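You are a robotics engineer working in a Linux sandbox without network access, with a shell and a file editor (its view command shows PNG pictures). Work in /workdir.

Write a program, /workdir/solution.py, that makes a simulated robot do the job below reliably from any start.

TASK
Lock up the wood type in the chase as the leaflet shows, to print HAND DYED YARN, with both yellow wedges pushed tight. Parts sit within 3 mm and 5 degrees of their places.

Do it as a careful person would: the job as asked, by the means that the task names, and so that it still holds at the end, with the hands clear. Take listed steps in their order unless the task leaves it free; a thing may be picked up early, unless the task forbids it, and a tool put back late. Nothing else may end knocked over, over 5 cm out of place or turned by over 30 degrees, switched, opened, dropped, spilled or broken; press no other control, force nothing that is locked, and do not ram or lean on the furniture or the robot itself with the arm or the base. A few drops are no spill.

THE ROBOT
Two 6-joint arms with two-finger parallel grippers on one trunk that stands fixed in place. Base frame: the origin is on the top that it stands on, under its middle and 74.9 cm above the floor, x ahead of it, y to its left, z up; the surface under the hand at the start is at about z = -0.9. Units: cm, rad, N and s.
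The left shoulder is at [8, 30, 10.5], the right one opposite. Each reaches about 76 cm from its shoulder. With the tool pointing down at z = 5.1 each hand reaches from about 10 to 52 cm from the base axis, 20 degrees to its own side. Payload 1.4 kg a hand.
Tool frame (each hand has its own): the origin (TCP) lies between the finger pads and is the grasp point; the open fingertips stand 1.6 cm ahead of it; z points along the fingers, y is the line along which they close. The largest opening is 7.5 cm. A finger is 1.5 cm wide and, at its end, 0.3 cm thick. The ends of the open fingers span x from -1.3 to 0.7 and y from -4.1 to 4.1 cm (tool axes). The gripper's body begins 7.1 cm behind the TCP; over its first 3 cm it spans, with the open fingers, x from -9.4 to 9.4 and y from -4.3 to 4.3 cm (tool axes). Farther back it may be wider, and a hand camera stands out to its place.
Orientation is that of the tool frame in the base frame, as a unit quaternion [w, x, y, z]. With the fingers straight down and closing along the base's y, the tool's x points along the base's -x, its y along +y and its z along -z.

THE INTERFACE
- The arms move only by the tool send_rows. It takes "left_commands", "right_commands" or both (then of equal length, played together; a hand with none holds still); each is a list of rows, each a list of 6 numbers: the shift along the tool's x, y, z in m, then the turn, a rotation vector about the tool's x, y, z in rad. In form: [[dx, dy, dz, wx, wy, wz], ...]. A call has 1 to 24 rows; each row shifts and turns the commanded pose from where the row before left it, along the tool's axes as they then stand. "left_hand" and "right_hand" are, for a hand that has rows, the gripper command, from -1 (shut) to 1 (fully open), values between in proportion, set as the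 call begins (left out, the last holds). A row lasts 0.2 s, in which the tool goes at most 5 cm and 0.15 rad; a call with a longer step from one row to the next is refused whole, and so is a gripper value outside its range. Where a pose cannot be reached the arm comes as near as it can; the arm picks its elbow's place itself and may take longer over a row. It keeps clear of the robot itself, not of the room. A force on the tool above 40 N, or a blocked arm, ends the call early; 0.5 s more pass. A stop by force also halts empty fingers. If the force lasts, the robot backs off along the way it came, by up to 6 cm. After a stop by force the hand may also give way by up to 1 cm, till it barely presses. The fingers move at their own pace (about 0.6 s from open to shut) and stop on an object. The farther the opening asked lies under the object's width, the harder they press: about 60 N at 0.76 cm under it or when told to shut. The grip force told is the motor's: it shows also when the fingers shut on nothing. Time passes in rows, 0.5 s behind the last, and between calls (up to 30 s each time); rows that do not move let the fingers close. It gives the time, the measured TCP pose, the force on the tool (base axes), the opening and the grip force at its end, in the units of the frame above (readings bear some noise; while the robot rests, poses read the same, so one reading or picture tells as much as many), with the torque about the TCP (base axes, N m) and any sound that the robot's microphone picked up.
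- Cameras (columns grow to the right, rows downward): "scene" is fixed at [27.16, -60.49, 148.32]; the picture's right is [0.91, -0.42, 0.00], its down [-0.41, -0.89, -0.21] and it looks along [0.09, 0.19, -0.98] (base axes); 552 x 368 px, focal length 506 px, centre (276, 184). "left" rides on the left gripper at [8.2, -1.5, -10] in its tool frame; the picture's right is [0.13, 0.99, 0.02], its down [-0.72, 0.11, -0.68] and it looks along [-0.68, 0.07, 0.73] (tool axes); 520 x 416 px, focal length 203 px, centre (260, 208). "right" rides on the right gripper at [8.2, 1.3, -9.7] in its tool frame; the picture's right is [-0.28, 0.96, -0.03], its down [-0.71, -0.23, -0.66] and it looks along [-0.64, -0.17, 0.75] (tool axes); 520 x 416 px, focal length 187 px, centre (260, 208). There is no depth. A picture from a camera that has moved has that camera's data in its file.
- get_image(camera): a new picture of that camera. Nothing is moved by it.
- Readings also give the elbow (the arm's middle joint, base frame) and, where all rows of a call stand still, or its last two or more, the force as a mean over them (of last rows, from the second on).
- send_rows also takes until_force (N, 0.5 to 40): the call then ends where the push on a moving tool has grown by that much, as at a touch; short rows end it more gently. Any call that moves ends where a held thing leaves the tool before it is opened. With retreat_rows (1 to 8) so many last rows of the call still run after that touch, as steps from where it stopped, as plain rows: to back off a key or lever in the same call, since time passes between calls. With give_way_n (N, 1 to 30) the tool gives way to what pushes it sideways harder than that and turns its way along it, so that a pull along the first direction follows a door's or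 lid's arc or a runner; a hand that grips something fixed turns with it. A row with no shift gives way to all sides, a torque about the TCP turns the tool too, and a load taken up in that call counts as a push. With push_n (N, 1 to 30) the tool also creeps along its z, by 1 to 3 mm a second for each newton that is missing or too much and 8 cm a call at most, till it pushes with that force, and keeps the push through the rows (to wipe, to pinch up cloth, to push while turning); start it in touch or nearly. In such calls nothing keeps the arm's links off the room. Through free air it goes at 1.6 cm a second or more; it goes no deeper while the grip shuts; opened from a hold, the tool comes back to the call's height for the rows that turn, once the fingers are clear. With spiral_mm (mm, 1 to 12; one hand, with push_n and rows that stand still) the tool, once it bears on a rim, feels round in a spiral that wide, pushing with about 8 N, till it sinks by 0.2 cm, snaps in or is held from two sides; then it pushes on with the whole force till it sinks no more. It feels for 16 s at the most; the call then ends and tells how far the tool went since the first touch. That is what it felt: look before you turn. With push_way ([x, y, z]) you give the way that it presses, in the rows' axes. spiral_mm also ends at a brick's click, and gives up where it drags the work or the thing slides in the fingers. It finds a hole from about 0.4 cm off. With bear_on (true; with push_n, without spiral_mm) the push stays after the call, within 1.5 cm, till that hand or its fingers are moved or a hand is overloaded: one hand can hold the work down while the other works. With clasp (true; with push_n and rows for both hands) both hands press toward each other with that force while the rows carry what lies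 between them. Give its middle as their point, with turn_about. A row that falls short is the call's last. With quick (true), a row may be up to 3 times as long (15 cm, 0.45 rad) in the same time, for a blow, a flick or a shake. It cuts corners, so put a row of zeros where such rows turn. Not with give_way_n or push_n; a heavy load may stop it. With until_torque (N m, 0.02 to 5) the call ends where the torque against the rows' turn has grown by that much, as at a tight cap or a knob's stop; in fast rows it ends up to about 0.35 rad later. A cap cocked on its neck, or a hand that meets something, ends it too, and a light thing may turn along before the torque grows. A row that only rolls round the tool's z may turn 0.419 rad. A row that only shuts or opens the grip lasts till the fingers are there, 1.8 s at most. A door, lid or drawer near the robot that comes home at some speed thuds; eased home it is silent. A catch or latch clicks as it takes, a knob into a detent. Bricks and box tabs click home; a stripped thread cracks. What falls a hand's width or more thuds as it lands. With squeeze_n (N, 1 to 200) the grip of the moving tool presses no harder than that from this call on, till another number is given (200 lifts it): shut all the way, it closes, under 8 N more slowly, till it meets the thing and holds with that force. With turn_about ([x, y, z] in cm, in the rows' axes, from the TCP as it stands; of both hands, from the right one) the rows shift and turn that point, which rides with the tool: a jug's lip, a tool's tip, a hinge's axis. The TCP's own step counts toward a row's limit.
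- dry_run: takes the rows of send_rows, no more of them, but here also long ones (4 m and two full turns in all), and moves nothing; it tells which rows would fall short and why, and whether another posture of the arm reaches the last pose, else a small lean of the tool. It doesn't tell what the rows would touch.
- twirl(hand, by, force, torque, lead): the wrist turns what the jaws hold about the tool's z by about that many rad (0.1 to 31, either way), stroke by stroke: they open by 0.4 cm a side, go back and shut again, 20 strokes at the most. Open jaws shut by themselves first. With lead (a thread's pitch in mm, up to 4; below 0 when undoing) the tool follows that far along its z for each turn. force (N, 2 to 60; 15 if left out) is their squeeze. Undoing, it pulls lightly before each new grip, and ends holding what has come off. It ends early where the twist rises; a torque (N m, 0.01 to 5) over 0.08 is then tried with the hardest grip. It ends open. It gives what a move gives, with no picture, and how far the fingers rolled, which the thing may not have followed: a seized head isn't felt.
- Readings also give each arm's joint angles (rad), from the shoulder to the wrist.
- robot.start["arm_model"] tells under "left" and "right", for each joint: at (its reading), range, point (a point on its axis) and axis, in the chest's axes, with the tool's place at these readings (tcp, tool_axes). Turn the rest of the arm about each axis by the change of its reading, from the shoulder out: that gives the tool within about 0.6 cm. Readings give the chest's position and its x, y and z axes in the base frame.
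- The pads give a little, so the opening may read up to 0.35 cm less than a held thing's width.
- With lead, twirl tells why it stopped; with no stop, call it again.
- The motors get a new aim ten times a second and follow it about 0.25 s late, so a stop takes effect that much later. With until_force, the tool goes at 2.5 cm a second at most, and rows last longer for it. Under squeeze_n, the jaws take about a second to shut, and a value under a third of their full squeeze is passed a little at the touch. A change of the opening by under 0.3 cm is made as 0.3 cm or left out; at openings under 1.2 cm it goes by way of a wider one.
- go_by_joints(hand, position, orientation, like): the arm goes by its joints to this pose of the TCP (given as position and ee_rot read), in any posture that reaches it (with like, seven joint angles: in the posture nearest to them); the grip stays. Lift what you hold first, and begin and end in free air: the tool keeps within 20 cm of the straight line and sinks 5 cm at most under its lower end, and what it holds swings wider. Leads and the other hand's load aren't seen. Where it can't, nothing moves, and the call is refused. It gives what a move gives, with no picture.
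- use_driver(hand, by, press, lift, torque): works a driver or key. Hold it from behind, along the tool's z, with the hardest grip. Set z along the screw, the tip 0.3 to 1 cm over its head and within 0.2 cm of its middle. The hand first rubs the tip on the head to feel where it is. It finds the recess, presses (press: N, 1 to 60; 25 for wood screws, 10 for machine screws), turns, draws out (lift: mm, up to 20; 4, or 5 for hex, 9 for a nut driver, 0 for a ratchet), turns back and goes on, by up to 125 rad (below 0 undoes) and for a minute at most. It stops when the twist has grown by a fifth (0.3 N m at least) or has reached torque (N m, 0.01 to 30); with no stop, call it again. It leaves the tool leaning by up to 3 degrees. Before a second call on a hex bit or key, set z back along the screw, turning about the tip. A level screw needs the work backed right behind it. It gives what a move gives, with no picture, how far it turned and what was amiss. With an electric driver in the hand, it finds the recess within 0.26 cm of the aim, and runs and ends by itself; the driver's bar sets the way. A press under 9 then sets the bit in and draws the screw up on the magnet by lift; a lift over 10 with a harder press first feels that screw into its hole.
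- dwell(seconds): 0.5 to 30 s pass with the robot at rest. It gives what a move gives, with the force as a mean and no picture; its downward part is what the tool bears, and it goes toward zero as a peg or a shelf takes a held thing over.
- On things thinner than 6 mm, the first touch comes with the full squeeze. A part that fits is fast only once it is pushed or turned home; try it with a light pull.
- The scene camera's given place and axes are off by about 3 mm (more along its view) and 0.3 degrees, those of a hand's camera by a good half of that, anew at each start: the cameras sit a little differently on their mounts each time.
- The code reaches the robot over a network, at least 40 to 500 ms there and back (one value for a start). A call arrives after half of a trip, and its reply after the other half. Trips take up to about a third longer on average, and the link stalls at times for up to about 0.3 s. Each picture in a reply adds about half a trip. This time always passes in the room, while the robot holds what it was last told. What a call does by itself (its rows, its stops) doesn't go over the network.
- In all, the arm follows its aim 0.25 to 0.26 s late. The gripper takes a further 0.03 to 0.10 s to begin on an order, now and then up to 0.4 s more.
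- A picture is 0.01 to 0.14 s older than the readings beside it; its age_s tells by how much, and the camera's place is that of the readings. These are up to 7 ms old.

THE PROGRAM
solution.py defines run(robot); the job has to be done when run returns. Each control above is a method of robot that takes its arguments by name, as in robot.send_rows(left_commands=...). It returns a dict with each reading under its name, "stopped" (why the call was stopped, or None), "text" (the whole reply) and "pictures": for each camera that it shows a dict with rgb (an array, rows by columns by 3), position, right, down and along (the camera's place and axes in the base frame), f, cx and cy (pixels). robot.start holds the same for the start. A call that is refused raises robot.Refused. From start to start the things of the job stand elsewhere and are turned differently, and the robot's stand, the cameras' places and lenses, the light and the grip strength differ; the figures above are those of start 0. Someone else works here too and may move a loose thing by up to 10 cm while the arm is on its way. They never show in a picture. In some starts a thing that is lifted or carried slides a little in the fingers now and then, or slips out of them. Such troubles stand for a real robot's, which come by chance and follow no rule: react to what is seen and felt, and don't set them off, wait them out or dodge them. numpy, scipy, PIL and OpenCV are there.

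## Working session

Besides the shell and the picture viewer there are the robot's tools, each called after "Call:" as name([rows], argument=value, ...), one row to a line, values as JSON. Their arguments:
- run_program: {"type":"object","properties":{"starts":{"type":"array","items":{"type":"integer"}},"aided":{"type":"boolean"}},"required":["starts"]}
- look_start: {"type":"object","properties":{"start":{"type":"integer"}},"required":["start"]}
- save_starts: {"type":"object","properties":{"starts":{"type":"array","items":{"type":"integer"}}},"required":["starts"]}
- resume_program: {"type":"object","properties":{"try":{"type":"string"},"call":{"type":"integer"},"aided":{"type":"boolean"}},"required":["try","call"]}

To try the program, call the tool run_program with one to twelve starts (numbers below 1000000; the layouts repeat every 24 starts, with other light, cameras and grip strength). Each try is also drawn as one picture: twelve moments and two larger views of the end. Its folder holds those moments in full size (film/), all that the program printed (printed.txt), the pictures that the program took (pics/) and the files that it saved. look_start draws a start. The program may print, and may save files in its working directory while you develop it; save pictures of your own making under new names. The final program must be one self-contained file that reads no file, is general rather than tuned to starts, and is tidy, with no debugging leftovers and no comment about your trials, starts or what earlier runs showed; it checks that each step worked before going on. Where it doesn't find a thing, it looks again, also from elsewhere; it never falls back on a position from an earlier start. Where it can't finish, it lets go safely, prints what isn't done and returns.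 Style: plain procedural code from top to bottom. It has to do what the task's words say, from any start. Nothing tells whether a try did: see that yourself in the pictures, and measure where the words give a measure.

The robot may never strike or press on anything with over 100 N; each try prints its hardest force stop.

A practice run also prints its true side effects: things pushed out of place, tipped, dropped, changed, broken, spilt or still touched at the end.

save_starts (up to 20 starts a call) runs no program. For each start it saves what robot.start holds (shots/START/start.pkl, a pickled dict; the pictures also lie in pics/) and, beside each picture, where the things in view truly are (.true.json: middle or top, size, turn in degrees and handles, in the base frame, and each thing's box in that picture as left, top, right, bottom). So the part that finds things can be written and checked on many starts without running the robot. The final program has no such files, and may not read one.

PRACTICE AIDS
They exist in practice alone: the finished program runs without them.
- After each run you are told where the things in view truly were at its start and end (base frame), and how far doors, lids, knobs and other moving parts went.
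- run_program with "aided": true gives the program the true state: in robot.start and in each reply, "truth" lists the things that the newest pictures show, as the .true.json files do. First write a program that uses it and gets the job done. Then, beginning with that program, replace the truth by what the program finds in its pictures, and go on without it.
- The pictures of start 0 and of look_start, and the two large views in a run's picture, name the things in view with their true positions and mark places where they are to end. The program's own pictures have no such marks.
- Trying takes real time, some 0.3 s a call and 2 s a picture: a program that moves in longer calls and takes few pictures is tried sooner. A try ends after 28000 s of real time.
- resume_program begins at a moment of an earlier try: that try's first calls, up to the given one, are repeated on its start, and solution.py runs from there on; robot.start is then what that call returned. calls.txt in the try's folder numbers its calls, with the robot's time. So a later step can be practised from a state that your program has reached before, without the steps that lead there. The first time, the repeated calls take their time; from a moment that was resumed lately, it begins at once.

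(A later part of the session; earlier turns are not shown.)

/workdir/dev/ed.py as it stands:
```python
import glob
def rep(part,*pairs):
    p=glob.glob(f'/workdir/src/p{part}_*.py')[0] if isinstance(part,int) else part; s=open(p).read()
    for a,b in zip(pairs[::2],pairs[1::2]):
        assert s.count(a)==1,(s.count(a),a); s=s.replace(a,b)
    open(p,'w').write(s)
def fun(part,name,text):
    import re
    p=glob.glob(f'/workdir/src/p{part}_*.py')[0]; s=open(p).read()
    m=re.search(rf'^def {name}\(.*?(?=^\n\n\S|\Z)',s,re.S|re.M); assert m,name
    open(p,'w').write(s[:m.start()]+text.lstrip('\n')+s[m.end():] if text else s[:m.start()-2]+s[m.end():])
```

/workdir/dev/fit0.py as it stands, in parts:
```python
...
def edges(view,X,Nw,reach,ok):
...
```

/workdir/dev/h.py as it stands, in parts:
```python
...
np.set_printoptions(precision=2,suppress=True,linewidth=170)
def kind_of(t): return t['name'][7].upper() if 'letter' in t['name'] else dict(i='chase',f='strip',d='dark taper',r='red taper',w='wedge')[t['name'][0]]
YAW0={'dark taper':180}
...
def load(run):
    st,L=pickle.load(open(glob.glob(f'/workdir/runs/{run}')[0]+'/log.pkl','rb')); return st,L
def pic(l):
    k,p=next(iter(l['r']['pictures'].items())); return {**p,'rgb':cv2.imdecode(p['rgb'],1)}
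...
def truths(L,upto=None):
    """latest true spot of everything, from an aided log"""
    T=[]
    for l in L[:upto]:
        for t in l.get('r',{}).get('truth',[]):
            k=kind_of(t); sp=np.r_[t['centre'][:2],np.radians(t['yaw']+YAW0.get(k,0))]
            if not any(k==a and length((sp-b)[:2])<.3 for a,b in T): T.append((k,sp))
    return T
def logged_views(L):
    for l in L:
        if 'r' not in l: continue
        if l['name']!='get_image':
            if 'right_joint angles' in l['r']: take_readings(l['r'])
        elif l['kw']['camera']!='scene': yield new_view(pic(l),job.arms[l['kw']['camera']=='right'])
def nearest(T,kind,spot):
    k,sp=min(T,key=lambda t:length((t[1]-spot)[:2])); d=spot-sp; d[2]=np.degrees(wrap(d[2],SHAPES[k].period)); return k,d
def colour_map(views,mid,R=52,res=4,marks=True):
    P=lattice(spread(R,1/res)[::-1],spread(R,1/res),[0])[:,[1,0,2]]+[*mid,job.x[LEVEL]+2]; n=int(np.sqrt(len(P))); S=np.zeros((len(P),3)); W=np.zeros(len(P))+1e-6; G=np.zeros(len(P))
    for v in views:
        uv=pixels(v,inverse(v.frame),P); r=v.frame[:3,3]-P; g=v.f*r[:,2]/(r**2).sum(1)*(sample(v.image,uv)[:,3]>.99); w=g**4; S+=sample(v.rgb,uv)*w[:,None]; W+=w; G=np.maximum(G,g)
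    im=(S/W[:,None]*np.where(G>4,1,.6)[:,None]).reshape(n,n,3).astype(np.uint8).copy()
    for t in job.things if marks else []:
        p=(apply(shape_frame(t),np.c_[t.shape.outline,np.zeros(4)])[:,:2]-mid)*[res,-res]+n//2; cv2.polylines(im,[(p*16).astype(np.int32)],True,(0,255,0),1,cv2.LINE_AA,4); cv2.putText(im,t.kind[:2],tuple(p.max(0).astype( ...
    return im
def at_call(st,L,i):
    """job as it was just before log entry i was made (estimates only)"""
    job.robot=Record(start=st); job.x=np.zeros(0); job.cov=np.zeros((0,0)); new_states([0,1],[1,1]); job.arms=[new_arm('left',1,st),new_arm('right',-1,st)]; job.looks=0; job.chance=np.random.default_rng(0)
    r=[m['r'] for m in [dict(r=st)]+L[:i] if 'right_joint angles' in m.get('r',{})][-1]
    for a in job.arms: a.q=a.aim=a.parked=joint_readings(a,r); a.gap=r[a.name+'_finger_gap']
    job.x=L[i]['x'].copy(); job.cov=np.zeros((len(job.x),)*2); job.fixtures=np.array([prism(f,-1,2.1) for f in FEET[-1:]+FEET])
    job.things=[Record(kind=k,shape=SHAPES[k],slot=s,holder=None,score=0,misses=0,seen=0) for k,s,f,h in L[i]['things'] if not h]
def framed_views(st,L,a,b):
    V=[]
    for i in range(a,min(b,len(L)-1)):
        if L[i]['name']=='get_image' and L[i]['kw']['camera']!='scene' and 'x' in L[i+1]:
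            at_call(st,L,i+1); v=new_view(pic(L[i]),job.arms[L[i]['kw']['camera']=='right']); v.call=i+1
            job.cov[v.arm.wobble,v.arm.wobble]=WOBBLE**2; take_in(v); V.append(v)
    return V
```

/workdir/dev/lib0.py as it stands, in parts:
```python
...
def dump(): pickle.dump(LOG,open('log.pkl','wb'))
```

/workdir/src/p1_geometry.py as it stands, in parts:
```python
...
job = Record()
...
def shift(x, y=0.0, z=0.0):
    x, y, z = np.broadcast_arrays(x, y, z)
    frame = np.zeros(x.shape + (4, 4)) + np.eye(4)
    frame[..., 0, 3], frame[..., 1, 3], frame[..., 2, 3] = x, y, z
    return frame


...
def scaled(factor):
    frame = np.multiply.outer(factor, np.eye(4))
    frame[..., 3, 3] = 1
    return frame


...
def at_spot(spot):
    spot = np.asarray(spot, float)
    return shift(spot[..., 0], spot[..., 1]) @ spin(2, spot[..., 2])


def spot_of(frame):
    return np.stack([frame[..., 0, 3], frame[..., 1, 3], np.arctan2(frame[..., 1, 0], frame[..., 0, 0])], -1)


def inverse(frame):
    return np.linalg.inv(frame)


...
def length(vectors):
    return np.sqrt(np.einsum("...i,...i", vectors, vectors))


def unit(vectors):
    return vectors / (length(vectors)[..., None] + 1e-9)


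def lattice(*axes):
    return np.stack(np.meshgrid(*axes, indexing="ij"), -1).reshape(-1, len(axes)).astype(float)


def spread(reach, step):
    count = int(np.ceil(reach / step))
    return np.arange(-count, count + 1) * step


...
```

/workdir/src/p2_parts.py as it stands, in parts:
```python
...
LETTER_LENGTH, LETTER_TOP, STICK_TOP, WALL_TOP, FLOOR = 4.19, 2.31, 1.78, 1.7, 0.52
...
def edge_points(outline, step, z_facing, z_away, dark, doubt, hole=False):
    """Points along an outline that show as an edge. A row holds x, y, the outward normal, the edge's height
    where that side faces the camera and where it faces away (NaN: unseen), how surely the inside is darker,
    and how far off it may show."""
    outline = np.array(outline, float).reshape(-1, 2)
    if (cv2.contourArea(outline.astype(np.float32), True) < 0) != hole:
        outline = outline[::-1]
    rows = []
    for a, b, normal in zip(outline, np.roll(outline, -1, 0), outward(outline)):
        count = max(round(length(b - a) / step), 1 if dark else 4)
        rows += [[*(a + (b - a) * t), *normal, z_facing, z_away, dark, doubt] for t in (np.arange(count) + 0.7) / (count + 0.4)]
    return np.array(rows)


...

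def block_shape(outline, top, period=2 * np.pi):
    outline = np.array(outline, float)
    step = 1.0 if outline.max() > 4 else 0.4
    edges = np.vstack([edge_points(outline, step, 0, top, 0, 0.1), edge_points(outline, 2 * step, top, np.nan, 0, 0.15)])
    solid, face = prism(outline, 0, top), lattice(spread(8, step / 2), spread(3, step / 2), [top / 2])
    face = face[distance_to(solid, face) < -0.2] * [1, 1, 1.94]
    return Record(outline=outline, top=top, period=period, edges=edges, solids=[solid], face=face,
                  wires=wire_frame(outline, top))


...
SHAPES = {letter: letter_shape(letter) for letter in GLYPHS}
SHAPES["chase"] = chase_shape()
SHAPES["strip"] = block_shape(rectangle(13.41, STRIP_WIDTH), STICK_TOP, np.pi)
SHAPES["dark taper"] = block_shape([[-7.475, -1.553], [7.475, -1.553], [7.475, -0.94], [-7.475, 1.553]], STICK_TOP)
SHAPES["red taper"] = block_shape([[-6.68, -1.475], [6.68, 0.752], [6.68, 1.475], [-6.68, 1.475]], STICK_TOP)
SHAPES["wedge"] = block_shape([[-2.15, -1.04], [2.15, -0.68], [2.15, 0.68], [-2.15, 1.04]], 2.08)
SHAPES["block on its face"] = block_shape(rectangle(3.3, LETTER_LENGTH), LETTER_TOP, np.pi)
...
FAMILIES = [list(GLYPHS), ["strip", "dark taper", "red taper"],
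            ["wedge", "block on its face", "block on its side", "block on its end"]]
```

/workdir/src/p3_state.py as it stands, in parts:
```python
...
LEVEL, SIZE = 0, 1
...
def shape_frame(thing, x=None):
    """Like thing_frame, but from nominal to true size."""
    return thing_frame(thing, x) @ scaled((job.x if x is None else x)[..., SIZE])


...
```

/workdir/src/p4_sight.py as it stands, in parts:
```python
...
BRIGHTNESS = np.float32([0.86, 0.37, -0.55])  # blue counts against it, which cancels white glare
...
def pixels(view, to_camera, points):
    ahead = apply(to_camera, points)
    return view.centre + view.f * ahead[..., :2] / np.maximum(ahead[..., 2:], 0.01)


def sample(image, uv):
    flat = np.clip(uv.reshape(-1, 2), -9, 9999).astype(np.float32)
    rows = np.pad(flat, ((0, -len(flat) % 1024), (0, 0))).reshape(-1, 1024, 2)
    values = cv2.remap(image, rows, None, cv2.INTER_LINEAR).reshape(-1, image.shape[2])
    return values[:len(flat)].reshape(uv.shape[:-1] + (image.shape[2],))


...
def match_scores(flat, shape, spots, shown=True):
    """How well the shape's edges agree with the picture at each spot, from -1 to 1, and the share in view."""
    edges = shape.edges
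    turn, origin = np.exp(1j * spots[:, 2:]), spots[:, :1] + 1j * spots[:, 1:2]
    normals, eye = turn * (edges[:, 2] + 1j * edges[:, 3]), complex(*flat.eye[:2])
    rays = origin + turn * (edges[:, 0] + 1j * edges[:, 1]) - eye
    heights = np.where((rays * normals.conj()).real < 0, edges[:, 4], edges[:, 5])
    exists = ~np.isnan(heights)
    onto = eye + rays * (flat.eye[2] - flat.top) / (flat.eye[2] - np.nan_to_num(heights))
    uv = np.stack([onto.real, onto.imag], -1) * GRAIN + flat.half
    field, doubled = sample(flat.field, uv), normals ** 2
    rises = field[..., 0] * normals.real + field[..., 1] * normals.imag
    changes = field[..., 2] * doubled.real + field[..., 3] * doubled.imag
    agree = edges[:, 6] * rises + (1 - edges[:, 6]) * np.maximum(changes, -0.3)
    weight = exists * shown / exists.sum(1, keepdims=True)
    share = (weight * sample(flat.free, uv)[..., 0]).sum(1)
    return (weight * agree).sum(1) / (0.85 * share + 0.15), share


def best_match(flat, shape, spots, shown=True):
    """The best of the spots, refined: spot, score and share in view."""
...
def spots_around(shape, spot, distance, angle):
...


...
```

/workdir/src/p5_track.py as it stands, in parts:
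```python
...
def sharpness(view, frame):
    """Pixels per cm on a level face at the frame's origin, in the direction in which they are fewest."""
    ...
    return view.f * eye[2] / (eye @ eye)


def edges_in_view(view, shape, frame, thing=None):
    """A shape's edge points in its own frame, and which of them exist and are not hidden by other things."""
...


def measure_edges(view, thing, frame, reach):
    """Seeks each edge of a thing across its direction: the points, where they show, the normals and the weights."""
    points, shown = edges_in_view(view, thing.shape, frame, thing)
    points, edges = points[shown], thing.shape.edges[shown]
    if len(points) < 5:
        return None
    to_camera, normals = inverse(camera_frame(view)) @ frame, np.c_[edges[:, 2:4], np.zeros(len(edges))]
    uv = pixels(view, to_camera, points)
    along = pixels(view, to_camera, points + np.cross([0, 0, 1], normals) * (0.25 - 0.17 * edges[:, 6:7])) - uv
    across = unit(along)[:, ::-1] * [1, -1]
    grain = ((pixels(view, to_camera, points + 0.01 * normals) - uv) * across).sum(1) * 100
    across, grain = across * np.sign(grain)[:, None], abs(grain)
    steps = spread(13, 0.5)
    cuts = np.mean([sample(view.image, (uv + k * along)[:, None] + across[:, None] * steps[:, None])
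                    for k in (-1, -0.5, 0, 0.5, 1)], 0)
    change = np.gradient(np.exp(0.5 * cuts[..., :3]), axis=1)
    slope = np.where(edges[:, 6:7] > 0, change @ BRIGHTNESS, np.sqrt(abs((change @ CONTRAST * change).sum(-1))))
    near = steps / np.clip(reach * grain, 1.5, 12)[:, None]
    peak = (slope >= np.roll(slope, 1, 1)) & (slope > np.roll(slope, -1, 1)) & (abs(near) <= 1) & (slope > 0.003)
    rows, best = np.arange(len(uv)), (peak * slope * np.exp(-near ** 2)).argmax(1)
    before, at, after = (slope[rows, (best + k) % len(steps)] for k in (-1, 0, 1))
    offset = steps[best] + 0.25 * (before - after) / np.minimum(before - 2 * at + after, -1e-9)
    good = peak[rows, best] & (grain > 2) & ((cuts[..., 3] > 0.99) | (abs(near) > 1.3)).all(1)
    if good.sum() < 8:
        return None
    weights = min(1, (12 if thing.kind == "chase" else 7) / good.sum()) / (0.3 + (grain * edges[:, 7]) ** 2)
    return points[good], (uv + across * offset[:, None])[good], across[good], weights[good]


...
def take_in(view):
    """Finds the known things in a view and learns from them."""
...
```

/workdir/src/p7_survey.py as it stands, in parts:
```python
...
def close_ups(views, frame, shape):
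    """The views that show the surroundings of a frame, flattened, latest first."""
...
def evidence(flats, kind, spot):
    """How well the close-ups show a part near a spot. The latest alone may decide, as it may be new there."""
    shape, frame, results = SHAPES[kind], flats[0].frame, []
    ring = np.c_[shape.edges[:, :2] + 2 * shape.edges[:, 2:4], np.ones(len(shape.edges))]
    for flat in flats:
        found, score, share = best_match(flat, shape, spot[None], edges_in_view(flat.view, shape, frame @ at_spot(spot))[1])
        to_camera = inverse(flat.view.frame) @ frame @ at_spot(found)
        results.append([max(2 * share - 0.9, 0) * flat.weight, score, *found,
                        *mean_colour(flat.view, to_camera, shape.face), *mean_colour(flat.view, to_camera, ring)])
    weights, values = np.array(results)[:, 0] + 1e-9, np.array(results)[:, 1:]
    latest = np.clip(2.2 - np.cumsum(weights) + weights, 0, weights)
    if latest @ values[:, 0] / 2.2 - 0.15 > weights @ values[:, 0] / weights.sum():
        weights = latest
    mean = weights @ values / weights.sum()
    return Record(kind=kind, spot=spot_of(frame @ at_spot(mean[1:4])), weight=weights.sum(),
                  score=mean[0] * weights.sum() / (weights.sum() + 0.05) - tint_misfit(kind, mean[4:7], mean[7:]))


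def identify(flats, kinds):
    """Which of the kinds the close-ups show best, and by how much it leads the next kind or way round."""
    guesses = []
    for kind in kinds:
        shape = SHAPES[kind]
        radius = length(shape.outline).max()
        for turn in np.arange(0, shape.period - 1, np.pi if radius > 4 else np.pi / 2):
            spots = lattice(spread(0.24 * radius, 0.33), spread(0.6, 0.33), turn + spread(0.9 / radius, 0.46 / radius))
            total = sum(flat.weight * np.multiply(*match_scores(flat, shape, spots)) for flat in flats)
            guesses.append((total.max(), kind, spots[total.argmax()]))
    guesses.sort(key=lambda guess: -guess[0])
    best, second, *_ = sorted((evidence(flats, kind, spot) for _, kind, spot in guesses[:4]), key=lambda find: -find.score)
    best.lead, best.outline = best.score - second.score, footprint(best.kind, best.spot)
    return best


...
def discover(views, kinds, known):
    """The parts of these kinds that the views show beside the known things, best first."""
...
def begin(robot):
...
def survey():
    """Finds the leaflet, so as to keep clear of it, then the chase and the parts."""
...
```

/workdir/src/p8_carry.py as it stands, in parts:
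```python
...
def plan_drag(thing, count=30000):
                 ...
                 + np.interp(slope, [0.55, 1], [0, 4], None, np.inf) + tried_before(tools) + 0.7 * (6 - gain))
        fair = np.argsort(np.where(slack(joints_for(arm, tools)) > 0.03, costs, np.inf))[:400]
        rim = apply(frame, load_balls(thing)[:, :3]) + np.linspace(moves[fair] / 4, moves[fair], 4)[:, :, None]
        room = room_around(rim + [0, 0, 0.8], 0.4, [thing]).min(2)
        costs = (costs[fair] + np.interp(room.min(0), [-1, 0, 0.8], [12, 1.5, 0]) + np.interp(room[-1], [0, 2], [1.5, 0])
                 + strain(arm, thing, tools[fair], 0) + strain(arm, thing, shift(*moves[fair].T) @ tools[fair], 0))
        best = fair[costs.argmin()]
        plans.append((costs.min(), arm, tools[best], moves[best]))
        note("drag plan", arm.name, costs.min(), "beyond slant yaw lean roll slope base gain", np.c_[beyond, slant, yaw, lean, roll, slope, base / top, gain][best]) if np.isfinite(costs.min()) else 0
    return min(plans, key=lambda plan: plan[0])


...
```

```bash
cd /workdir && grep -v descend runs/019_start7/notes.txt | grep -A32 'ease D' | head -36 | sed 's/beyond slant yaw lean roll slope base gain//; s/  */ /g' | cut -c1-200; for s in 12 14; do echo == $s; grep -E 'stock|things|leaflet|TROUBLE|ease|failed' runs/019_start$s/notes.txt | sed 's/array//g; s/  */ /g' | cut -c1-420; done
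```

```text
58 ease D [ 82.24 -20.92 0.49] inf
58 drag plan right 10.97 [ 0.41 -0.26 0.03 1.23 1.44 0.24 1.88 0.41]
58 drag [-1.15 4.88 0. ]
68 hooked False [-0.02 -0.12 -0.19]
69 dragged [-0.25 0.67 0. ]
70 guess [ 81.22 -16.79 0.51]
74 ease D [ 81.27 -16.89 0.48] inf
74 drag plan right 9.89 [ 0.52 -0.3 -0.44 1.14 -1.44 0.39 1.91 -0.04]
74 drag [-0.47 2.66 0. ]
80 hooked True [0.03 0.08 0.23]
81 dragged [-0.04 -0.03 0.06]
82 guess [ 80.88 -14.49 0.47]
83 ease D [ 81.43 -14.31 0.42] inf
83 ease red taper [ 63.85 -56.28 2.66] 1.56
83 ease strip [ 79.33 -37.84 1.09] inf
83 drag plan right 3.80 [ 1.03 0.77 -0.49 1.07 -1.22 0.35 0.99 5.21]
83 drag [-5.45 -1.66 0. ]
94 hooked True [ 0.08 0.06 -0.07]
95 dragged [-0.31 -0.24 0.08]
96 guess [ 76.12 -39.51 0.6 ]
97 ease strip [ 74.35 -39.72 1.08] inf
97 drag plan right 2.87 [1.06 0.92 0.01 0.89 0.95 0.6 1.17 4.7 ]
97 drag [-5.14 -2.31 0. ]
105 hooked False [-0.06 0.14 0.32]
106 dragged [-0.39 -0.34 0.23]
107 guess [ 71.49 -41.85 0.6 ]
108 ease strip [ 69.72 -40.7 1.07] 5.74
108 drag plan right 3.37 [ 1. 0.81 -0.55 0.82 1.79 0.53 1.03 4.61]
108 drag [-5.65 -1.8 0. ]
115 hooked True [-0.14 0.01 0.08]
116 dragged [-0.61 -0.38 0.06]
117 guess [ 65.8 -42.07 0.63]
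118 ease strip [ 64.81 -41.94 1.09] 4.04
118 drag plan right 5.96 [ 1.05 -1.01 -0.07 0.71 1.73 0.54 1.33 0.01]
118 drag [-0.23 2.9 0. ]
124 hooked False [-0.03 -0.09 0.11]
== 12
4 leaflet [34.15 44.05 0.69 0.97] chase [45.52 26.48]
54 leaflet [34.45 44.2 0.68 0.96] chase [45.17 26.33 3.85] [-0.29 1.03]
54 stock 20 ['strip', 'D', 'N'] [('D', ([52., 48.]), 0.74, 0.6, 0.08), ('D', ([59., 36.]), 0.41, 1.9, 0.03), ('N', ([63., 41.]), 0.39, 0.9, 0.06), ('N', ([67., 35.]), 0.38, 1.2, 0.06), ('strip', ([ 6., -10.]), 0.56, 0.9, 0.22), ('red taper', ([63., 39.]), 0.51, 0.9, 0.05), ('dark taper', ([65., 20.]), 0.46, 2.1, 0.05), ('strip', ([ 53., -17.]), 0.3, 0.9, 0.23)]
95 stock 36 ['strip', 'red taper', 'N'] [('N', ([79., 54.]), 0.39, 0.6, 0.01), ('red taper', ([ 53., -31.]), 0.37, 0.5, 0.25), ('red taper', ([ 51., -29.]), 0.31, 0.8, 0.03)]
129 stock 48 ['strip'] [('red taper', ([76., 57.]), 0.72, 0.5, 0.27), ('strip', ([78., 31.]), 0.34, 2.8, 0.14), ('strip', ([-12., 0.]), 0.3, 0.5, 0.05)]
144 look failed there is no clear way for the arm
162 stock 60 [] [('strip', ([33., 68.]), 0.53, 0.6, 0.19)]
167 stock 62 [] []
167 things chase:0.74 D:0.82 D:0.73 O:0.81 D:0.73 H:0.74 Y:0.64 R:0.72 N:0.57 A:0.69 N:0.69 A:0.64 E:0.59 S:0.66 Y:0.58 dark taper:0.84 red taper:0.67 strip:0.39 strip:0.42 wedge:0.82 wedge:0.82
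167 ease D [67.37 53.14 2.77] inf
178 ease D [62.84 50.25 2.79] 2.42
178 ease N [60.38 64. 0.57] 9.59
190 ease N [57.19 62.23 0.57] 6.65
201 ease N [53.79 58.35 0.59] 1.99
201 ease red taper [76.16 56.59 -0.58] inf
219 ease red taper [76.91 53.19 -0.56] inf
239 ease red taper [74.04 50.95 -0.53] inf
252 ease red taper [72.55 48.03 -0.5 ] inf
263 ease red taper [71.62 46.53 -0.47] inf
== 14
3 leaflet [40.4 29.7 0.23 1.11] chase [44.87 9.66]
46 leaflet [40.5 29.7 0.23 1.1 ] chase [44.87 9.71 0.25] [-0.32 1. ]
46 stock 20 ['A'] [('R', ([ 6., 10.]), 0.52, 4.4, 0.17), ('A', ([64., -2.]), 0.4, 5.2, 0.01), ('A', ([73., -2.]), 0.34, 2.5, 0.01)]
72 stock 32 [] [('A', ([76., 26.]), 0.54, 0.7, 0.03)]
79 stock 34 [] []
79 things chase:0.74 D:0.83 D:0.71 Y:0.77 D:0.67 O:0.41 E:0.73 Y:0.69 H:0.64 N:0.71 N:0.54 A:0.58 A:0.70 R:0.64 strip:0.68 red taper:0.68 dark taper:0.83 strip:0.74 wedge:0.77 wedge:0.57 block on its side:0.36
79 ease A [75.64 25.61 0.93] inf
79 ease red taper [69.46 -0.8 2.25] 4.65
95 ease red taper [65.54 1.79 2.2 ] 2.07
95 ease strip [74.3 14.57 3.06] 7.29
108 ease strip [72.47 13.33 3.07] 4.19
118 ease strip [68.86 17.19 3.07] 2.87
118 ease wedge [64.42 -3.86 0.17] 2.36
```

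```bash
cd /workdir && cat > dev/cm.py <<'E'
# cm.py RUN upto : colour map of the survey views with the things as then known
exec(open('dev/h.py').read())
st,L=load(sys.argv[1]); n=int(sys.argv[2]); V=framed_views(st,L,int(os.environ.get('F',0)),n); at_call(st,L,n)
c=[t for t in job.things if t.kind=='chase'][0]; mid=np.array(eval(os.environ.get('M','None')) or job.x[c.slot[:2]])
cv2.imwrite('v/cm.png',colour_map(V,mid,int(os.environ.get('R',52)),int(os.environ.get('RES',8)))[...,::-1])
E
python dev/cm.py 019_start12 167
```

```text
(no output)
```

View /workdir/v/cm.png

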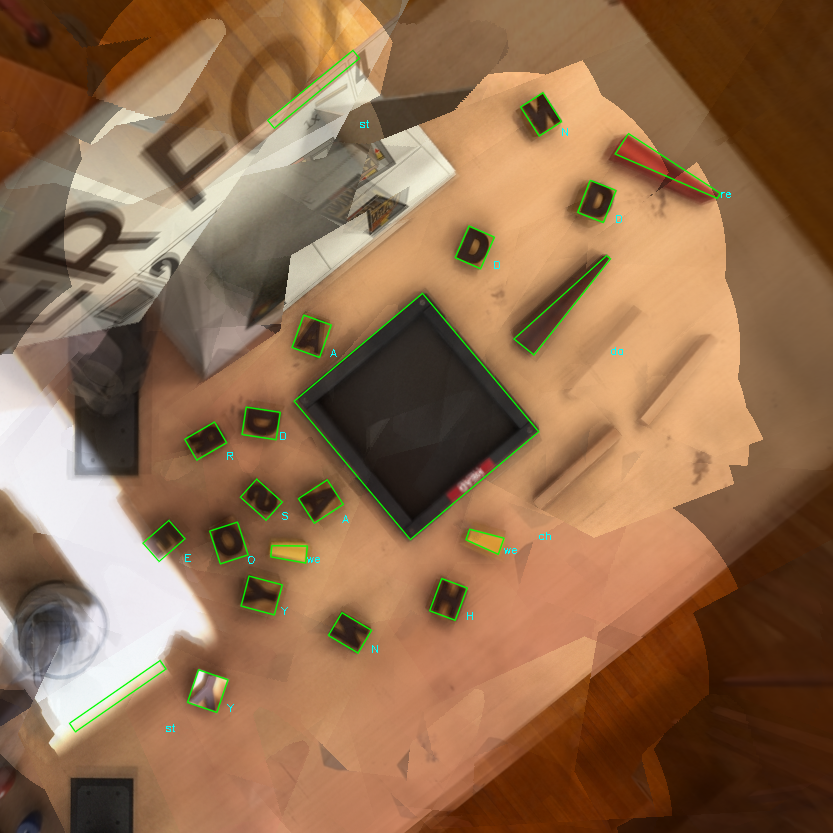

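```bash
cd /workdir && cat > dev/cu.py <<'E'
# cu.py RUN a b kind x y yaw : raw crops of a spot in the views, with scores
exec(open('dev/h.py').read())
st,L=load(sys.argv[1]); V=framed_views(st,L,int(sys.argv[2]),int(sys.argv[3])); ims=[]
for kind,*spot in eval(sys.argv[4]):
    spot[2]=np.radians(spot[2]); fr=shift(0,0,job.x[LEVEL])@at_spot(spot)@scaled(job.x[SIZE]); sh=SHAPES[kind]; n=0
    for v in sorted(V,key=lambda v:-sharpness(v,fr)):
        F=close_ups([v],fr,sh)
        if not F or n>=int(os.environ.get('N',4)): continue
        n+=1; sp,sc,share=best_match(F[0],sh,spots_around(sh,0,1,.1)); C=inverse(v.frame)@fr@at_spot(sp); u=pixels(v,C,np.c_[sh.outline,np.full(4,sh.top)]); r=max(np.ptp(u,axis=0).max()*.7,30); Z=150/r
        im=cv2.warpAffine(v.rgb,np.array([[Z,0,150-Z*u.mean(0)[0]],[0,Z,150-Z*u.mean(0)[1]]]),(300,300),flags=cv2.INTER_CUBIC)
        for c in (u-u.mean(0))*Z+150: cv2.drawMarker(im,tuple(np.round(c).astype(int)),(0,255,0),0,3)
        im=np.ascontiguousarray(im[::-1,::-1]); cv2.putText(im,'%d g%.0f s%.2f sh%.1f'%(v.call,sharpness(v,fr),sc,share),(3,12),0,.45,(0,255,255)); ims.append(im)
ims+=[ims[0]*0]*(-len(ims)%4); cv2.imwrite('v/cu.png',np.vstack([np.hstack(ims[i:i+4]) for i in range(0,len(ims),4)])[...,::-1])
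E
python dev/cu.py 019_start12 0 167 '[("strip",65.3,20,-138),("strip",78,31.2,51)]'
```

```text
(no output)
```

View /workdir/v/cu.png

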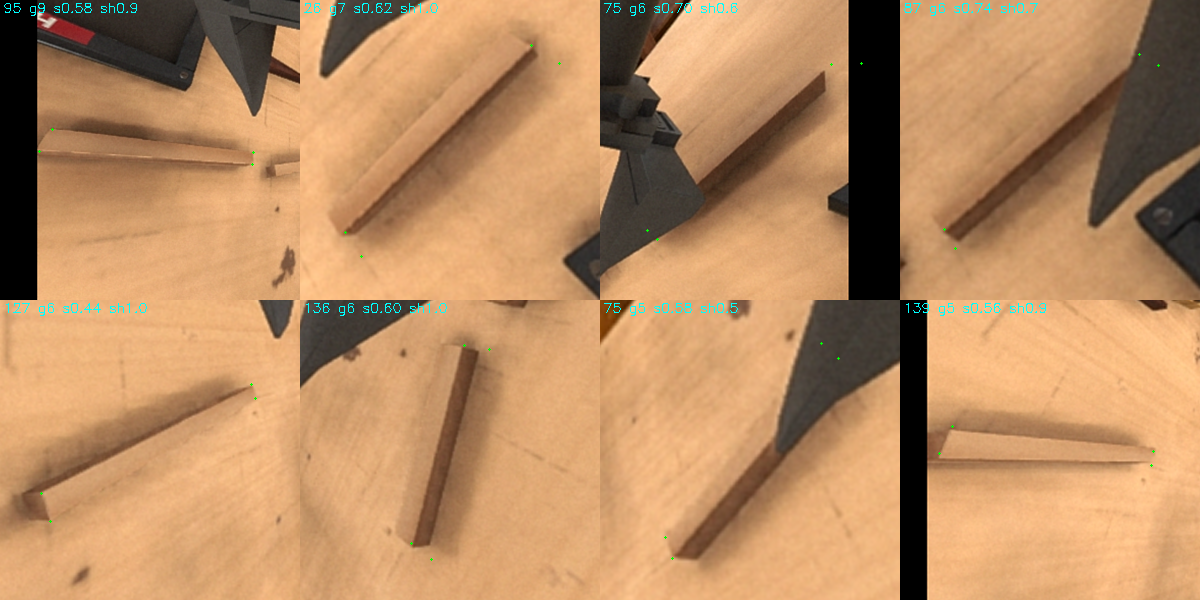

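```bash
cd /workdir && ls runs | tail -8 && ls -la runs/019_start12/log.pkl && grep -c . src/*.py && cat dev/t5.py | head -40
```

```text
019_start0
019_start12
019_start14
019_start17
019_start20
019_start4
019_start6
019_start7
-rw-r--r-- 1 agent agent 36516432 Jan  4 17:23 runs/019_start12/log.pkl
src/p1_geometry.py:69
src/p2_parts.py:95
src/p3_state.py:94
src/p4_sight.py:110
src/p5_track.py:161
src/p6_motion.py:227
src/p7_survey.py:320
src/p8_carry.py:269
src/p9_forme.py:211
exec(open('dev/h.py').read())
from scipy.optimize import minimize
V=[]
for s in range(60):
    st=pickle.load(open(f'shots/{s}/start.pkl','rb')); fake(st)
    for arm in job.arms:
        view=new_view(st['pictures'][arm.name],arm)
        dx, dy = (cv2.Scharr(view.image[..., :3], -1, *order, scale=1 / 32) for order in ((1, 0), (0, 1)))
        xx, xy, yy = (np.einsum("ijk,ijk->ij", a @ CONTRAST, b) for a, b in ((dx, dx), (dx, dy), (dy, dy)))
        e=xx+yy; view.field=np.dstack([xx-yy,2*xy])/(.5*(e+cv2.dilate(e,np.ones((3,3))))+.015**2)[...,None]; view.image=None; V.append(view)
def lines(g):
    xa,ya,xb,yb,xc,xd,za,zc=g
    return np.array([[(xa,ya,za),(xb,yb,-.9)],[(xa,0,za),(xb,0,-.9)],[(xc,0,zc),(xd,0,-1)],[(xa,0,za),(xc,0,zc)],[(xa,0,za),(xa,ya,za)]])
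def score(view,g,D):
    Ls=lines(g)+[0,view.arm.gap/2,0]; Ls=np.concatenate([Ls,Ls*[1,-1,1]]); tc=inverse(view.arm.mount)
    e=pixels(view,tc,Ls.reshape(-1,3)).reshape(-1,2,2); d=unit(e[:,1]-e[:,0]); n=-(d[:,0]+1j*d[:,1])**2
    P=Ls[:,:1]+(Ls[:,1:]-Ls[:,:1])*np.linspace(.15,.85,6)[:,None]
    f=sample(view.field,pixels(view,tc,(P.reshape(-1,3)+D[:,None]).reshape(-1,3))).reshape(len(D),10,6,2).mean(2)
    return (f[...,0]*n.real+f[...,1]*n.imag)@np.tile([1,.3,1,.6,.6],2)/7
g=np.array([.45,.25,.7,.65,-.45,-2,1.6,1.6]); D0=lattice(*[spread(.55,.08)]*3)
for it in range(4):
    Ds=[];Sc=[]
    for v in V:
        D=D0
        for k in(.04,.02,0):
            sc=score(v,g,D)-.25*(D**2).sum(1); b=D[sc.argmax()]; D=b+lattice(*[[-k,0,k]]*3)
        Ds.append(b); Sc.append(sc.max())
    Ds=np.array(Ds); m=np.median(Ds,0); print(g,m,Ds.std(0),np.percentile(Sc,[5,50,95]))
    g[[0,2,4,5]]+=m[0]; g[6:]+=m[2]; Ds-=m*[1,0,1]
    g=minimize(lambda g:-sum(score(v,g,d[None])[0] for v,d in zip(V,Ds)),g,method='Powell',options=dict(maxfev=250,direc=np.eye(8)*.05,xtol=.02)).x
print(g,np.corrcoef(Ds.T))
```

```bash
cd /workdir && cat > dev/sg.py <<'E'
# signed edge statistics of the plain parts
exec(open('dev/h.py').read())
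for run in sys.argv[1:]:
    st,L=load(run); n=next(int(l.split()[0]) for l in open(f'runs/{run}/notes.txt') if ' things ' in l); V=framed_views(st,L,0,n); at_call(st,L,min(n,len(L)-1)); L=None
    print(run[9:].ljust(3),end='')
    for kind in('strip','red taper','dark taper','wedge'):
        A=[[],[],[]]
        for t in [t for t in job.things if t.kind==kind]:
            for v in V:
                fr=shape_frame(t)
                if sharpness(v,fr)<4.5: continue
                F=close_ups([v],fr,t.shape)
                if not F: continue
                sp,sc,share=best_match(F[0],t.shape,np.zeros((1,3)))
                if sc<.3: continue
                fr=fr@at_spot(sp); p,sh=edges_in_view(v,t.shape,fr,t); e=t.shape.edges; C=inverse(v.frame)@fr
                uv=pixels(v,C,p); nn=np.c_[e[:,2:4],0*e[:,0]]; al=unit(pixels(v,C,p+.1*np.cross([0,0,1],nn))-uv)[:,::-1]*[1,-1]; al*=np.sign((al*(pixels(v,C,p+.1*nn)-uv)).sum(1))[:,None]
                o,i=sample(v.image,uv+2.5*al),sample(v.image,uv-2.5*al); d=(i-o)[:,:3]@BRIGHTNESS; ok=sh&(o[:,3]>.99)&(i[:,3]>.99)
                for j,m in enumerate([np.isnan(e[:,5]),~np.isnan(e[:,5])&(p[:,2]>1),p[:,2]<1]):
                    if (m&ok).sum()>3: A[j].append(np.median(d[m&ok]))
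        print('|',*['%3.0f/%3.0f'%tuple(np.percentile(a or [9],[10,50])*100) for a in A],end='')
    print()
E
python dev/sg.py 018_start{0,1,2,3,4,6,7,8,9,10,11} > /tmp/o1 2>&1 & python dev/sg.py 016_start{28,29,33,38,43,44,46,47} 019_start{14,17,20} > /tmp/o2 2>&1; wait; echo "strip | red | dark | wedge: near-top far-top near-bottom (10%/50%)"; cat /tmp/o1 /tmp/o2
```

```text
strip | red | dark | wedge: near-top far-top near-bottom (10%/50%)
0  |  24/ 35  16/ 23   4/ 14|  32/ 34   8/  8   6/  9|  14/ 20 -26/-23  -2/  4|  21/ 25  48/ 48  26/ 28
1  | -26/-10 -59/ -4 -43/ -5|  -6/ 18  -3/  9 -23/ -3| -20/ 12 -32/-15 -32/ -9|   4/ 19   3/ 35 -32/ 22
2  | -13/ 11  -8/ -0 -17/-11|   7/ 14   4/  8  -6/  1| -18/ 16 -42/-29 -47/-39|   3/ 19  38/ 44  31/ 43
3  |  20/ 31  19/ 30  -4/ 23|   9/ 16  -6/  2 -23/ -2| -16/  6 -24/-21 -26/-20|  27/ 50  51/ 59  39/ 48
4  |  21/ 26  10/ 14  -6/  3|  23/ 29 -16/-14 -25/-22| -34/-31 -50/-49 -50/-48|  10/ 22   9/ 33   2/ 38
6  |   8/ 27   5/ 17  -2/  4|  14/ 17  11/ 13   9/ 13|  -8/ -8 -32/-32 -25/-25|  19/ 33  32/ 42  31/ 38
7  |   8/ 15   9/ 13  15/ 21|  24/ 25   1/  3 -12/ -9|   0/  9 -33/-27 -40/-36|   9/ 11  21/ 36  20/ 31
8  |  26/ 30   1/  5  -6/  1|  10/ 18   1/  7 -11/ -2| -12/ 11 -49/-45 -52/-44|  14/ 43  40/ 53  29/ 53
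9  |   5/ 16  -3/  3 -22/  8|  16/ 25 -11/ -0 -19/-14| -13/-12 -47/-40 -43/-34| 900/900 900/900 900/900
10 |  17/ 35  21/ 31  13/ 23|  19/ 23  -9/ -4 -24/-19|  36/ 36 -47/-40 -35/-35|  18/ 27  39/ 42  29/ 38
11 |  17/ 35  20/ 26   5/ 16|  25/ 25   6/  8  23/ 23| -17/-16 -35/-34 -25/-24|  31/ 33  39/ 45  35/ 39
Traceback (most recent call last):
  File "/workdir/dev/sg.py", line 4, in <module>
    st,L=load(run); n=next(int(l.split()[0]) for l in open(f'runs/{run}/notes.txt') if ' things ' in l); V=framed_views(st,L,0,n); at_call(st,L,min(n,len(L)-1)); L=None
                      ~~~~^^^^^^^^^^^^^^^^^^^^^^^^^^^^^^^^^^^^^^^^^^^^^^^^^^^^^^^^^^^^^^^^^^^^^^^^^^^^^
StopIteration
```

```bash
cd /workdir && mkdir -p cache && cat > dev/s3.py <<'E'
# caches the survey's 20 views with their frames
exec(open('dev/h.py').read())
note=park=lambda *a:0; look_closely=lambda *a:None
def take_stock(v): raise StopIteration
for run in sys.argv[1:]:
    st,L=load(run); L=L[:140]
    begin(Record(start=st,get_image=lambda camera:dict(pictures=dict(scene=pic([l for l in L if l['kw'].get('camera')=='scene'][0])))))
    def sweep(*a):
        job.views=[]
        for v in logged_views(L): take_in(v); job.views.append(v); yield v
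    try: survey()
    except StopIteration: pass
    job.T=truths(L); job.scenes=[st['pictures']['scene'],pic([l for l in L if l['kw'].get('camera')=='scene'][0])]; job.robot=None; job.postures=None
    N=[nearest(job.T,t.kind,job.x[t.slot[:3]]) for t in job.things]; job.off=np.median([n[1] for n in N if length(n[1][:2])<2],0)*[1,1,0]
    for v in job.views: v.image=v.image.astype(np.float16)
    pickle.dump(job,open(f'cache/{run[9:]}.pkl','wb')); print(run,job.off,N[-1],flush=True)
E
(python dev/s3.py 018_start{0,1,2,3,8,9,10,11} 019_start{4,6,7} > /tmp/o1 2>&1 & python dev/s3.py 016_start{28,29,33,38,43,44,46,47} 019_start{12,14,17,20} > /tmp/o2 2>&1; wait; cat /tmp/o1 /tmp/o2 | sed 's/array//; s/  */ /g')
```

```text
Still running in the background as job /tmp/bash_jobs.1000/3fe436b94ea2 (pid 32633).
```

```bash
cd /workdir && cat /tmp/bash_jobs.1000/3fe436b94ea2/stdout | sed "s/_start/ /; s/'chase', //; s/[][()]//g" | tr '\n' ';'; echo; grep -h 'in hand' runs/018_start{3,8,9,10,11}/notes.txt | awk '{print $(NF-1)}' | sort -n | uniq -c | tr '\n' ';'
cat > dev/b1.py <<'E'
# b1.py FAMILY N... : scores of the finds against the truth
exec(open('dev/h.py').read()); exec(os.environ.get('X',''))
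def cached(n):
    vars(job).update(vars(pickle.load(open(f'cache/{n}.pkl','rb'))))
    for v in job.views: v.image=v.image.astype(np.float32)
    for t in job.things: t.shape=SHAPES[t.kind]
    job.phantoms=[]
if __name__=='__main__':
  for n in sys.argv[2:]:
    cached(n); print(n.ljust(2),end=':'); t0=time.time()
    for f in map(int,sys.argv[1]):
        job.things=[t for t in job.things if t is job.chase or f and t.score>.5]
        F=discover(job.views,FAMILIES[f],job.things); out=[]
        for x in F[:[19,6,4][f]]:
            k,e=nearest(job.T,x.kind,x.spot-job.off); d=length(e*[1,1,.1]); tag='' if k==x.kind and d<.7 else '?' if length(e[:2])>2.5 else f'!{k[:2]}{d:.1f}'
            if f or tag or x.score<.6: out.append(f'{x.kind[:2]}{x.score*100:.0f}{tag}')
        print('',*out,end=' |')
    print(flush=True)
E
cat > dev/b1.sh <<'E'
python dev/b1.py $1 0 1 2 3 4 6 7 8 9 10 11 12 >/tmp/o1 2>&1 & python dev/b1.py $1 14 17 20 28 29 33 38 43 44 46 47 >/tmp/o2 2>&1; wait; cat /tmp/o1 /tmp/o2
E
time sh dev/b1.sh 12
```

```text
018 0 0.83 0.14 0.  0.83, 0.14, 0.43;018 1  1.05 -1. 0.   1.05, -1. , 87.43;018 2 -0.51 0.22 0.  -0.51, 0.22, 1.31;018 3  0.21 -0.17 0.   0.21, -0.17, 0.47;018 8  0.15 -0.03 0.   0.15, -0.03, 0.46;018 9 -0.31 0.02 -0.  -0.31, 0.02, -0.26;018 10 -0.64 -0.03 0.  -0.64, -0.03, 0.57;018 11  0.03 -0.35 0.   0.03, -0.35, 0.94;019 4  0.05 -0.69 -0.   0.05, -0.69, -0.85;019 6 -0.03 -0.7 -0.  -0.03, -0.7 , -0.57;019 7  0.71 -0.04 -0.   0.71, -0.04, -0.02;016 28  0.26 -0.79 -0.   0.26, -0.79, -0.76;016 29  0.29 -0.1 0.   0.29, -0.1 , 0.85;016 33 -0.42 -0.11 -0.  -0.42, -0.11, -0.16;016 38 0.25 0.46 0.  0.25, 0.46, 0.66;016 43 -0.46 0.27 0.  -0.46, 0.27, 0.27;016 44  0.86 0.1 -0.   0.86, 0.1 , -0.21;016 46  0.7 -0.08 -0.   0.7 , -0.08, -0.31;016 47 0.15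 0.17 0.  0.15, 0.17, 0.17;019 12  0.57 -0.27 0.   0.57, -0.27, 0.36;019 14 0.37 0.31 0.  0.37, 0.31, 1.05;019 17  0.22 -0.39 -0.   0.22, -0.39, -0.97;019 20 0.91 0.06 0.  0.91, 0.06, 0.08;
    191 0;      6 1;      5 2;      9 3;      9 4;      3 5;      3 6;      2 7;      3 8;      3 9;      2 10;      1 11;      1 12;      1 13;      1 14;      1 15;0 : re83 st79 da79 st77 re36? st36? | we82? we80? bl66? we47!Y10.4 |
1 : re70!re1.6 st67!st1.7 da62!da1.6 st62!st1.3 st58? st50? | we76!we1.3 we60!we1.6 we38!Y9.3 we38? |
2 : da75 st62 st61 re55? st47? re42? | we79? bl58? bl52? bl43!D17.9 |
3 : st73 st73 re71? da67 st36? st35? | we79? we79? we48? bl46!D0.1 |
4 : da79 re73? st65 st65 st39? st37? | we76? we73? bl45? bl40!D0.2 |
6 : re80 st74 da73 st69 re44? re37? | we76 we72? bl40!D17.8 we39!Y8.6 |
7 : da77 re75 st70 st51 st43? re35? | we75 we74? bl48!Y18.0 bl44? |
8 : re85 da79 st65 da50!st0.4 st36? st33? | we80? we75? bl66? bl53? |
9 : re78? st77 da76 st73 re40? re33? | bl41!D0.4 bl40? we39? bl39!D0.1 |
10: re80? da79 st72 st69 re42? st40? | we76? we71? bl37!N0.2 bl36!D18.0 |
11: re78? st74 st74 da72!da0.8 st50? st46? | we79? we75? bl73? bl45!D17.9 |
12: st56? re51!da2.3 da46!st0.6 da39!st2.3 re37? st33!E2.2 | we81? we77? bl36? we33? |
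14: st74 re73? st70 da70 st40? st36? | we79? we79? bl51? we41? |
17: st71 da67 re63? st62 re33? re33? | we79? we74? bl45? we45? |
20: re74? da73 st65 st54 st42? st38? | we66? we65? bl42? bl39? |
28: da80 re78 st77 st67 st39? da35? | we75 we71? bl37? bl31? |
29: re80 da79 st73 st70 st46? da39? | we77? we76? bl64? we47? |
33: re78? da77 st73 st70 re39? st35? | we79? we70? bl47? bl47? |
38: re74? da70 st62 st61 re38? re33? | we74? we74? bl63? bl42!D18.0 |
43: re79? da78 st68 st64 re45? st37? | we70? we54? bl49? we42? |
44: da76 st76 re74? st61 re39? re39? | we79? we78? bl62? we44? |
46: re82? da79 st73 st66 st40? st37? | we74? bl41? bl37? bl34!H0.2 |
47: re82 da77 st72 st69 re41? re40? | we80? we75? bl67? bl52!A18.0 |
real	2m6.916s
user	4m1.813s
sys	0m1.153s
```

```bash
cd /workdir && cat > /tmp/e.py <<'E'
exec(open('dev/ed.py').read())
rep(2,'''count = max(round(length(b - a) / step), 1 if dark else 4)''','''count = max(round(length(b - a) / step), 1 if doubt < 0.1 else 4)''',
'''how surely the inside is darker,
    and how far''','''how surely the inside is darker
    (below 0: brighter), and how far''',
'''def block_shape(outline, top, period=2 * np.pi):''','''def block_shape(outline, top, period=2 * np.pi, dark=0.0):''',
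'''edges = np.vstack([edge_points(outline, step, 0, top, 0, 0.1), edge_points(outline, 2 * step, top, np.nan, 0, 0.15)])''',
'''edges = np.vstack([edge_points(outline, step, 0, top, dark, 0.1),
                       edge_points(outline, (2 + 3 * min(dark, 0)) * step, top, np.nan, min(dark, 0), 0.15)])''',
'STICK_TOP, np.pi)','STICK_TOP, np.pi, -0.3)','[-7.475, 1.553]], STICK_TOP)','[-7.475, 1.553]], STICK_TOP, dark=0.2)',
'[-2.15, 1.04]], 2.08)','[-2.15, 1.04]], 2.08, dark=-0.15)')
rep(4,'''    agree = edges[:, 6] * rises + (1 - edges[:, 6]) * np.maximum(changes, -0.3)
''','''    dark = edges[:, 6] * ((heights > 0) | (edges[:, 6] > 0))
    agree = dark * rises + (1 - abs(dark)) * np.maximum(changes, -0.3)
''')
rep(5,'''(0.25 - 0.17 * edges[:, 6:7])''','''(0.25 - 0.17 * abs(edges[:, 6:7]))''')
E
python /tmp/e.py; sh dev/b1.sh 12
```

```text
0 : re83 st81 st77 da71 re36? da35? | we82? we80? bl66? we47!Y10.3 |
1 : re70!re1.6 st65!st1.6 st55!st1.3 da55!da1.7 st53? st46? | we76!we1.3 we61!we1.6 we38!Y9.3 bl38!D1.4 |
2 : da76 st59 st59 re55? re42? re38? | we79? bl58? bl52? bl43!D17.9 |
3 : st76 st74 re71? da67 st38? re35? | we79? we78? we49? we47? |
4 : da80 re73? st67 st65 st37? st36? | we76? we74? bl45? bl40!D0.2 |
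6 : re80 st74 da73 st71 re44? re37? | we77 we72? bl40!D17.8 we39? |
7 : da78 re75 st72 st49 st38? re35? | we75 we74? we49!Y9.3 bl44? |
8 : re85 da80 st67 st60 st32? st30? | we80? we76? bl66? bl53? |
9 : re78? da78 st71 st65 re40? st34? | bl41!D0.4 bl40? bl39!D0.1 bl37!D0.0 |
10: re80? da78 st74 st72 re42? st40? | we76? we73? bl37!N0.2 bl36!D18.0 |
11: re78? st76 st75 da73!da0.8 st46? re41? | we79? we75? bl73? we50? |
12: da62!da1.2 st54? da45!st0.9 da40!st2.3 re37? re29? | we81? we77? bl36? bl31? |
14: st73 re73? da70 st66 st43? st41? | we79? we77? bl51? we44!st2.5 |
17: st73 da70 st64 re63? re33? re33? | we79? we72? we46? bl45? |
20: re74? da73 st66 st47 st39? st39? | we67? we66? bl42? we39? |
28: da81 re78 st73 st58 st38? da36? | we76 we72? bl37? bl31? |
29: re80 da80 st75 st69 da39? st39? | we77? we74? bl64? we47? |
33: re78? da77 st72 st70 st43? re33? | we80? we71? bl47? bl47? |
38: re74? da70 st65 st60 re38? re33? | we75? we74? bl63? we47!Y10.2 |
43: re79? da78 st67 st65 re45? st39? | we69? we52? bl49? bl42? |
44: da76 st75 re74? st57 re39? re39? | we79? we78? bl62? we42? |
46: re82? da79 st73 st66 da38? st35? | we73? bl41? bl37? bl34!H0.2 |
47: re82 da75 st73 st67 re41? re40? | we80? we74? bl67? bl52!A18.0 |
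```

```bash
cd /workdir && cat > dev/b2.py <<'E'
__name__='x'; exec(open('dev/b1.py').read())
cached(sys.argv[1]); kind=sys.argv[2]; job.things=[job.chase]; sh=SHAPES[kind]
tm=tint_misfit
def tint_misfit(k,c,a):
    if P: print('  tint',np.r_[c[0], -np.diff(c), (c - a) @ [[1, 1], [0, 0], [0, -1]]],'%.2f'%tm(k,c,a))
    return tm(k,c,a)
for sp in [np.array([*s[:2],np.radians(s[2])])-job.off for s in eval(sys.argv[3])] if len(sys.argv)>3 else [s for k,s in job.T if k==kind]:
    fr=shift(0,0,job.x[LEVEL])@at_spot(sp+job.off)@scaled(job.x[SIZE]); F=close_ups(job.views,fr,sh); print(sp,len(F))
    if not F: continue
    S=spots_around(sh,0,1,.08); tot=sum(f.weight*np.multiply(*match_scores(f,sh,S)) for f in F); b=S[tot.argmax()]
    for f in F: print('  w%.1f'%f.weight,f.eye.round(),*[np.round(x,2) for x in best_match(f,sh,b[None])],match_scores(f,sh,b+lattice([0],spread(1.6,.4),[0]))[0].round(1))
    P=1; print('  ',b,evidence(F,kind,b).score); P=0; x=identify(F,next(k for k in FAMILIES if kind in k)); print('  ',x.kind,x.score)
E
python dev/b2.py 12 strip
```

```text
[68.6  34.2   0.86] 3
  w0.4 [-17.  10.  22.] [-0.24  0.   -0.01] 0.52 1.0 [0.1 0.1 0.2 0.1 0.5 0.1 0.2 0.2 0.2]
  w0.6 [-16.   1.  24.] [-0.08 -0.06 -0.05] 0.57 0.49 [0.2 0.1 0.  0.1 0.5 0.3 0.1 0.1 0. ]
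  w0.4 [-17.  10.  22.] [-0.06  0.   -0.01] 0.51 1.0 [0.1 0.1 0.2 0.1 0.5 0.2 0.2 0.2 0.2]
  tint [-0.07  0.25  0.28 -0.05 -0.03] 0.00
   [0. 0. 0.] 0.49749688203661185
   strip 0.49749688203661185
[64.8  20.3  -2.41] 4
  w0.4 [ 19. -11.  23.] [0.47 0.04 0.  ] 0.56 1.0 [0.1 0.2 0.2 0.2 0.5 0.3 0.3 0.2 0.1]
  w0.6 [  7. -16.  22.] [0.33 0.   0.  ] 0.49 0.54 [0.1 0.3 0.1 0.2 0.5 0.2 0.2 0.3 0.2]
  w1.1 [ 5. -7. 24.] [ 0.13 -0.06 -0.02] 0.55 1.0 [0.3 0.3 0.1 0.2 0.5 0.3 0.2 0.2 0.1]
  w0.6 [  7. -16.  22.] [-0.01  0.06 -0.01] 0.5 0.55 [0.1 0.3 0.1 0.2 0.4 0.2 0.1 0.2 0.2]
  tint [-0.15  0.3   0.28 -0.11  0.02] 0.00
   [0.33 0.   0.  ] 0.5298779323515932
   strip 0.5298779323515932
[77.5  31.5   0.89] 1
  w0.3 [-20.  10.  24.] [ 0.   -0.46 -0.2 ] 0.16 1.0 [0.1 0.1 0.  0.1 0.1 0.1 0.1 0.1 0.1]
  tint [ 0.11  0.2   0.28  0.01 -0.05] 0.00
   [ 0.   -0.66 -0.13] 0.1438653633127493
   dark taper 0.05969033011206322
```

```bash
cd /workdir && cat > /tmp/e.py <<'E'
exec(open('dev/ed.py').read())
rep(7,'''lattice(spread(0.24 * radius, 0.33), spread(0.6, 0.33), turn''','''lattice(spread(0.24 * radius, 0.33), spread(0.2 * radius, 0.28), turn''','guesses[:4]','guesses[:5]',
'''        results.append([max(2 * share - 0.9, 0) * flat.weight, score, *found,''',
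'''        if kind in FAMILIES[1]:  # a stick's edges end, unlike those of the table or of a patch of light
            onward = match_scores(flat, shape, spot_of(at_spot(found) @ shift([-6, 6])))[0].max()
            score -= max(onward - 0.65 * score, 0)
        results.append([max(2 * share - 0.9, 0) * flat.weight, score, *found,''')
E
python /tmp/e.py; sh dev/b1.sh 1
```

```text
0 : re83 st81 st77 da71 re43? re39? |
1 : re67!re1.6 st64!st1.6 da55!da1.7 st53!st1.3 st49? st45? |
2 : re76? da76 st59 st57 re39? re38? |
3 : re75? st74 st74 da67 re35? re34? |
4 : da80 re73? st65 st64 st34? re31? |
6 : re80 st74 da73 st71 re47? re37? |
7 : da78 re75 st72 st54 re37? re32? |
8 : re85 da80 st67 st60 st27? re27? |
9 : re78? da78 st70 st65 re38? re35? |
10: re80? da78 st74 st72 re42? re41? |
11: re78? st76 st74 da73!da0.8 st49? re43? |
12: da75!da1.1 st55 da42!st1.3 st41? re37? re34? |
14: st73 re73? da70 st59 re37? re34? |
17: re75? st73 da70 st64 re36? re33? |
20: re76? da67 st65 st46 st38? da36? |
28: da81 re78 st72 st56 re35? st35? |
29: re80 da80 st75 st69 da39? re39? |
33: re78? da77 st72 st70 st44? re33? |
38: re74? da70 st65 st58 re38? re35? |
43: re79? da78 st67 st63 re45? re39? |
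44: da76 st75 re74? st57 re40? re40? |
46: re82? da79 st73 st66 da39? re37? |
47: re82 da75 st72 st67 re43? re40? |
```

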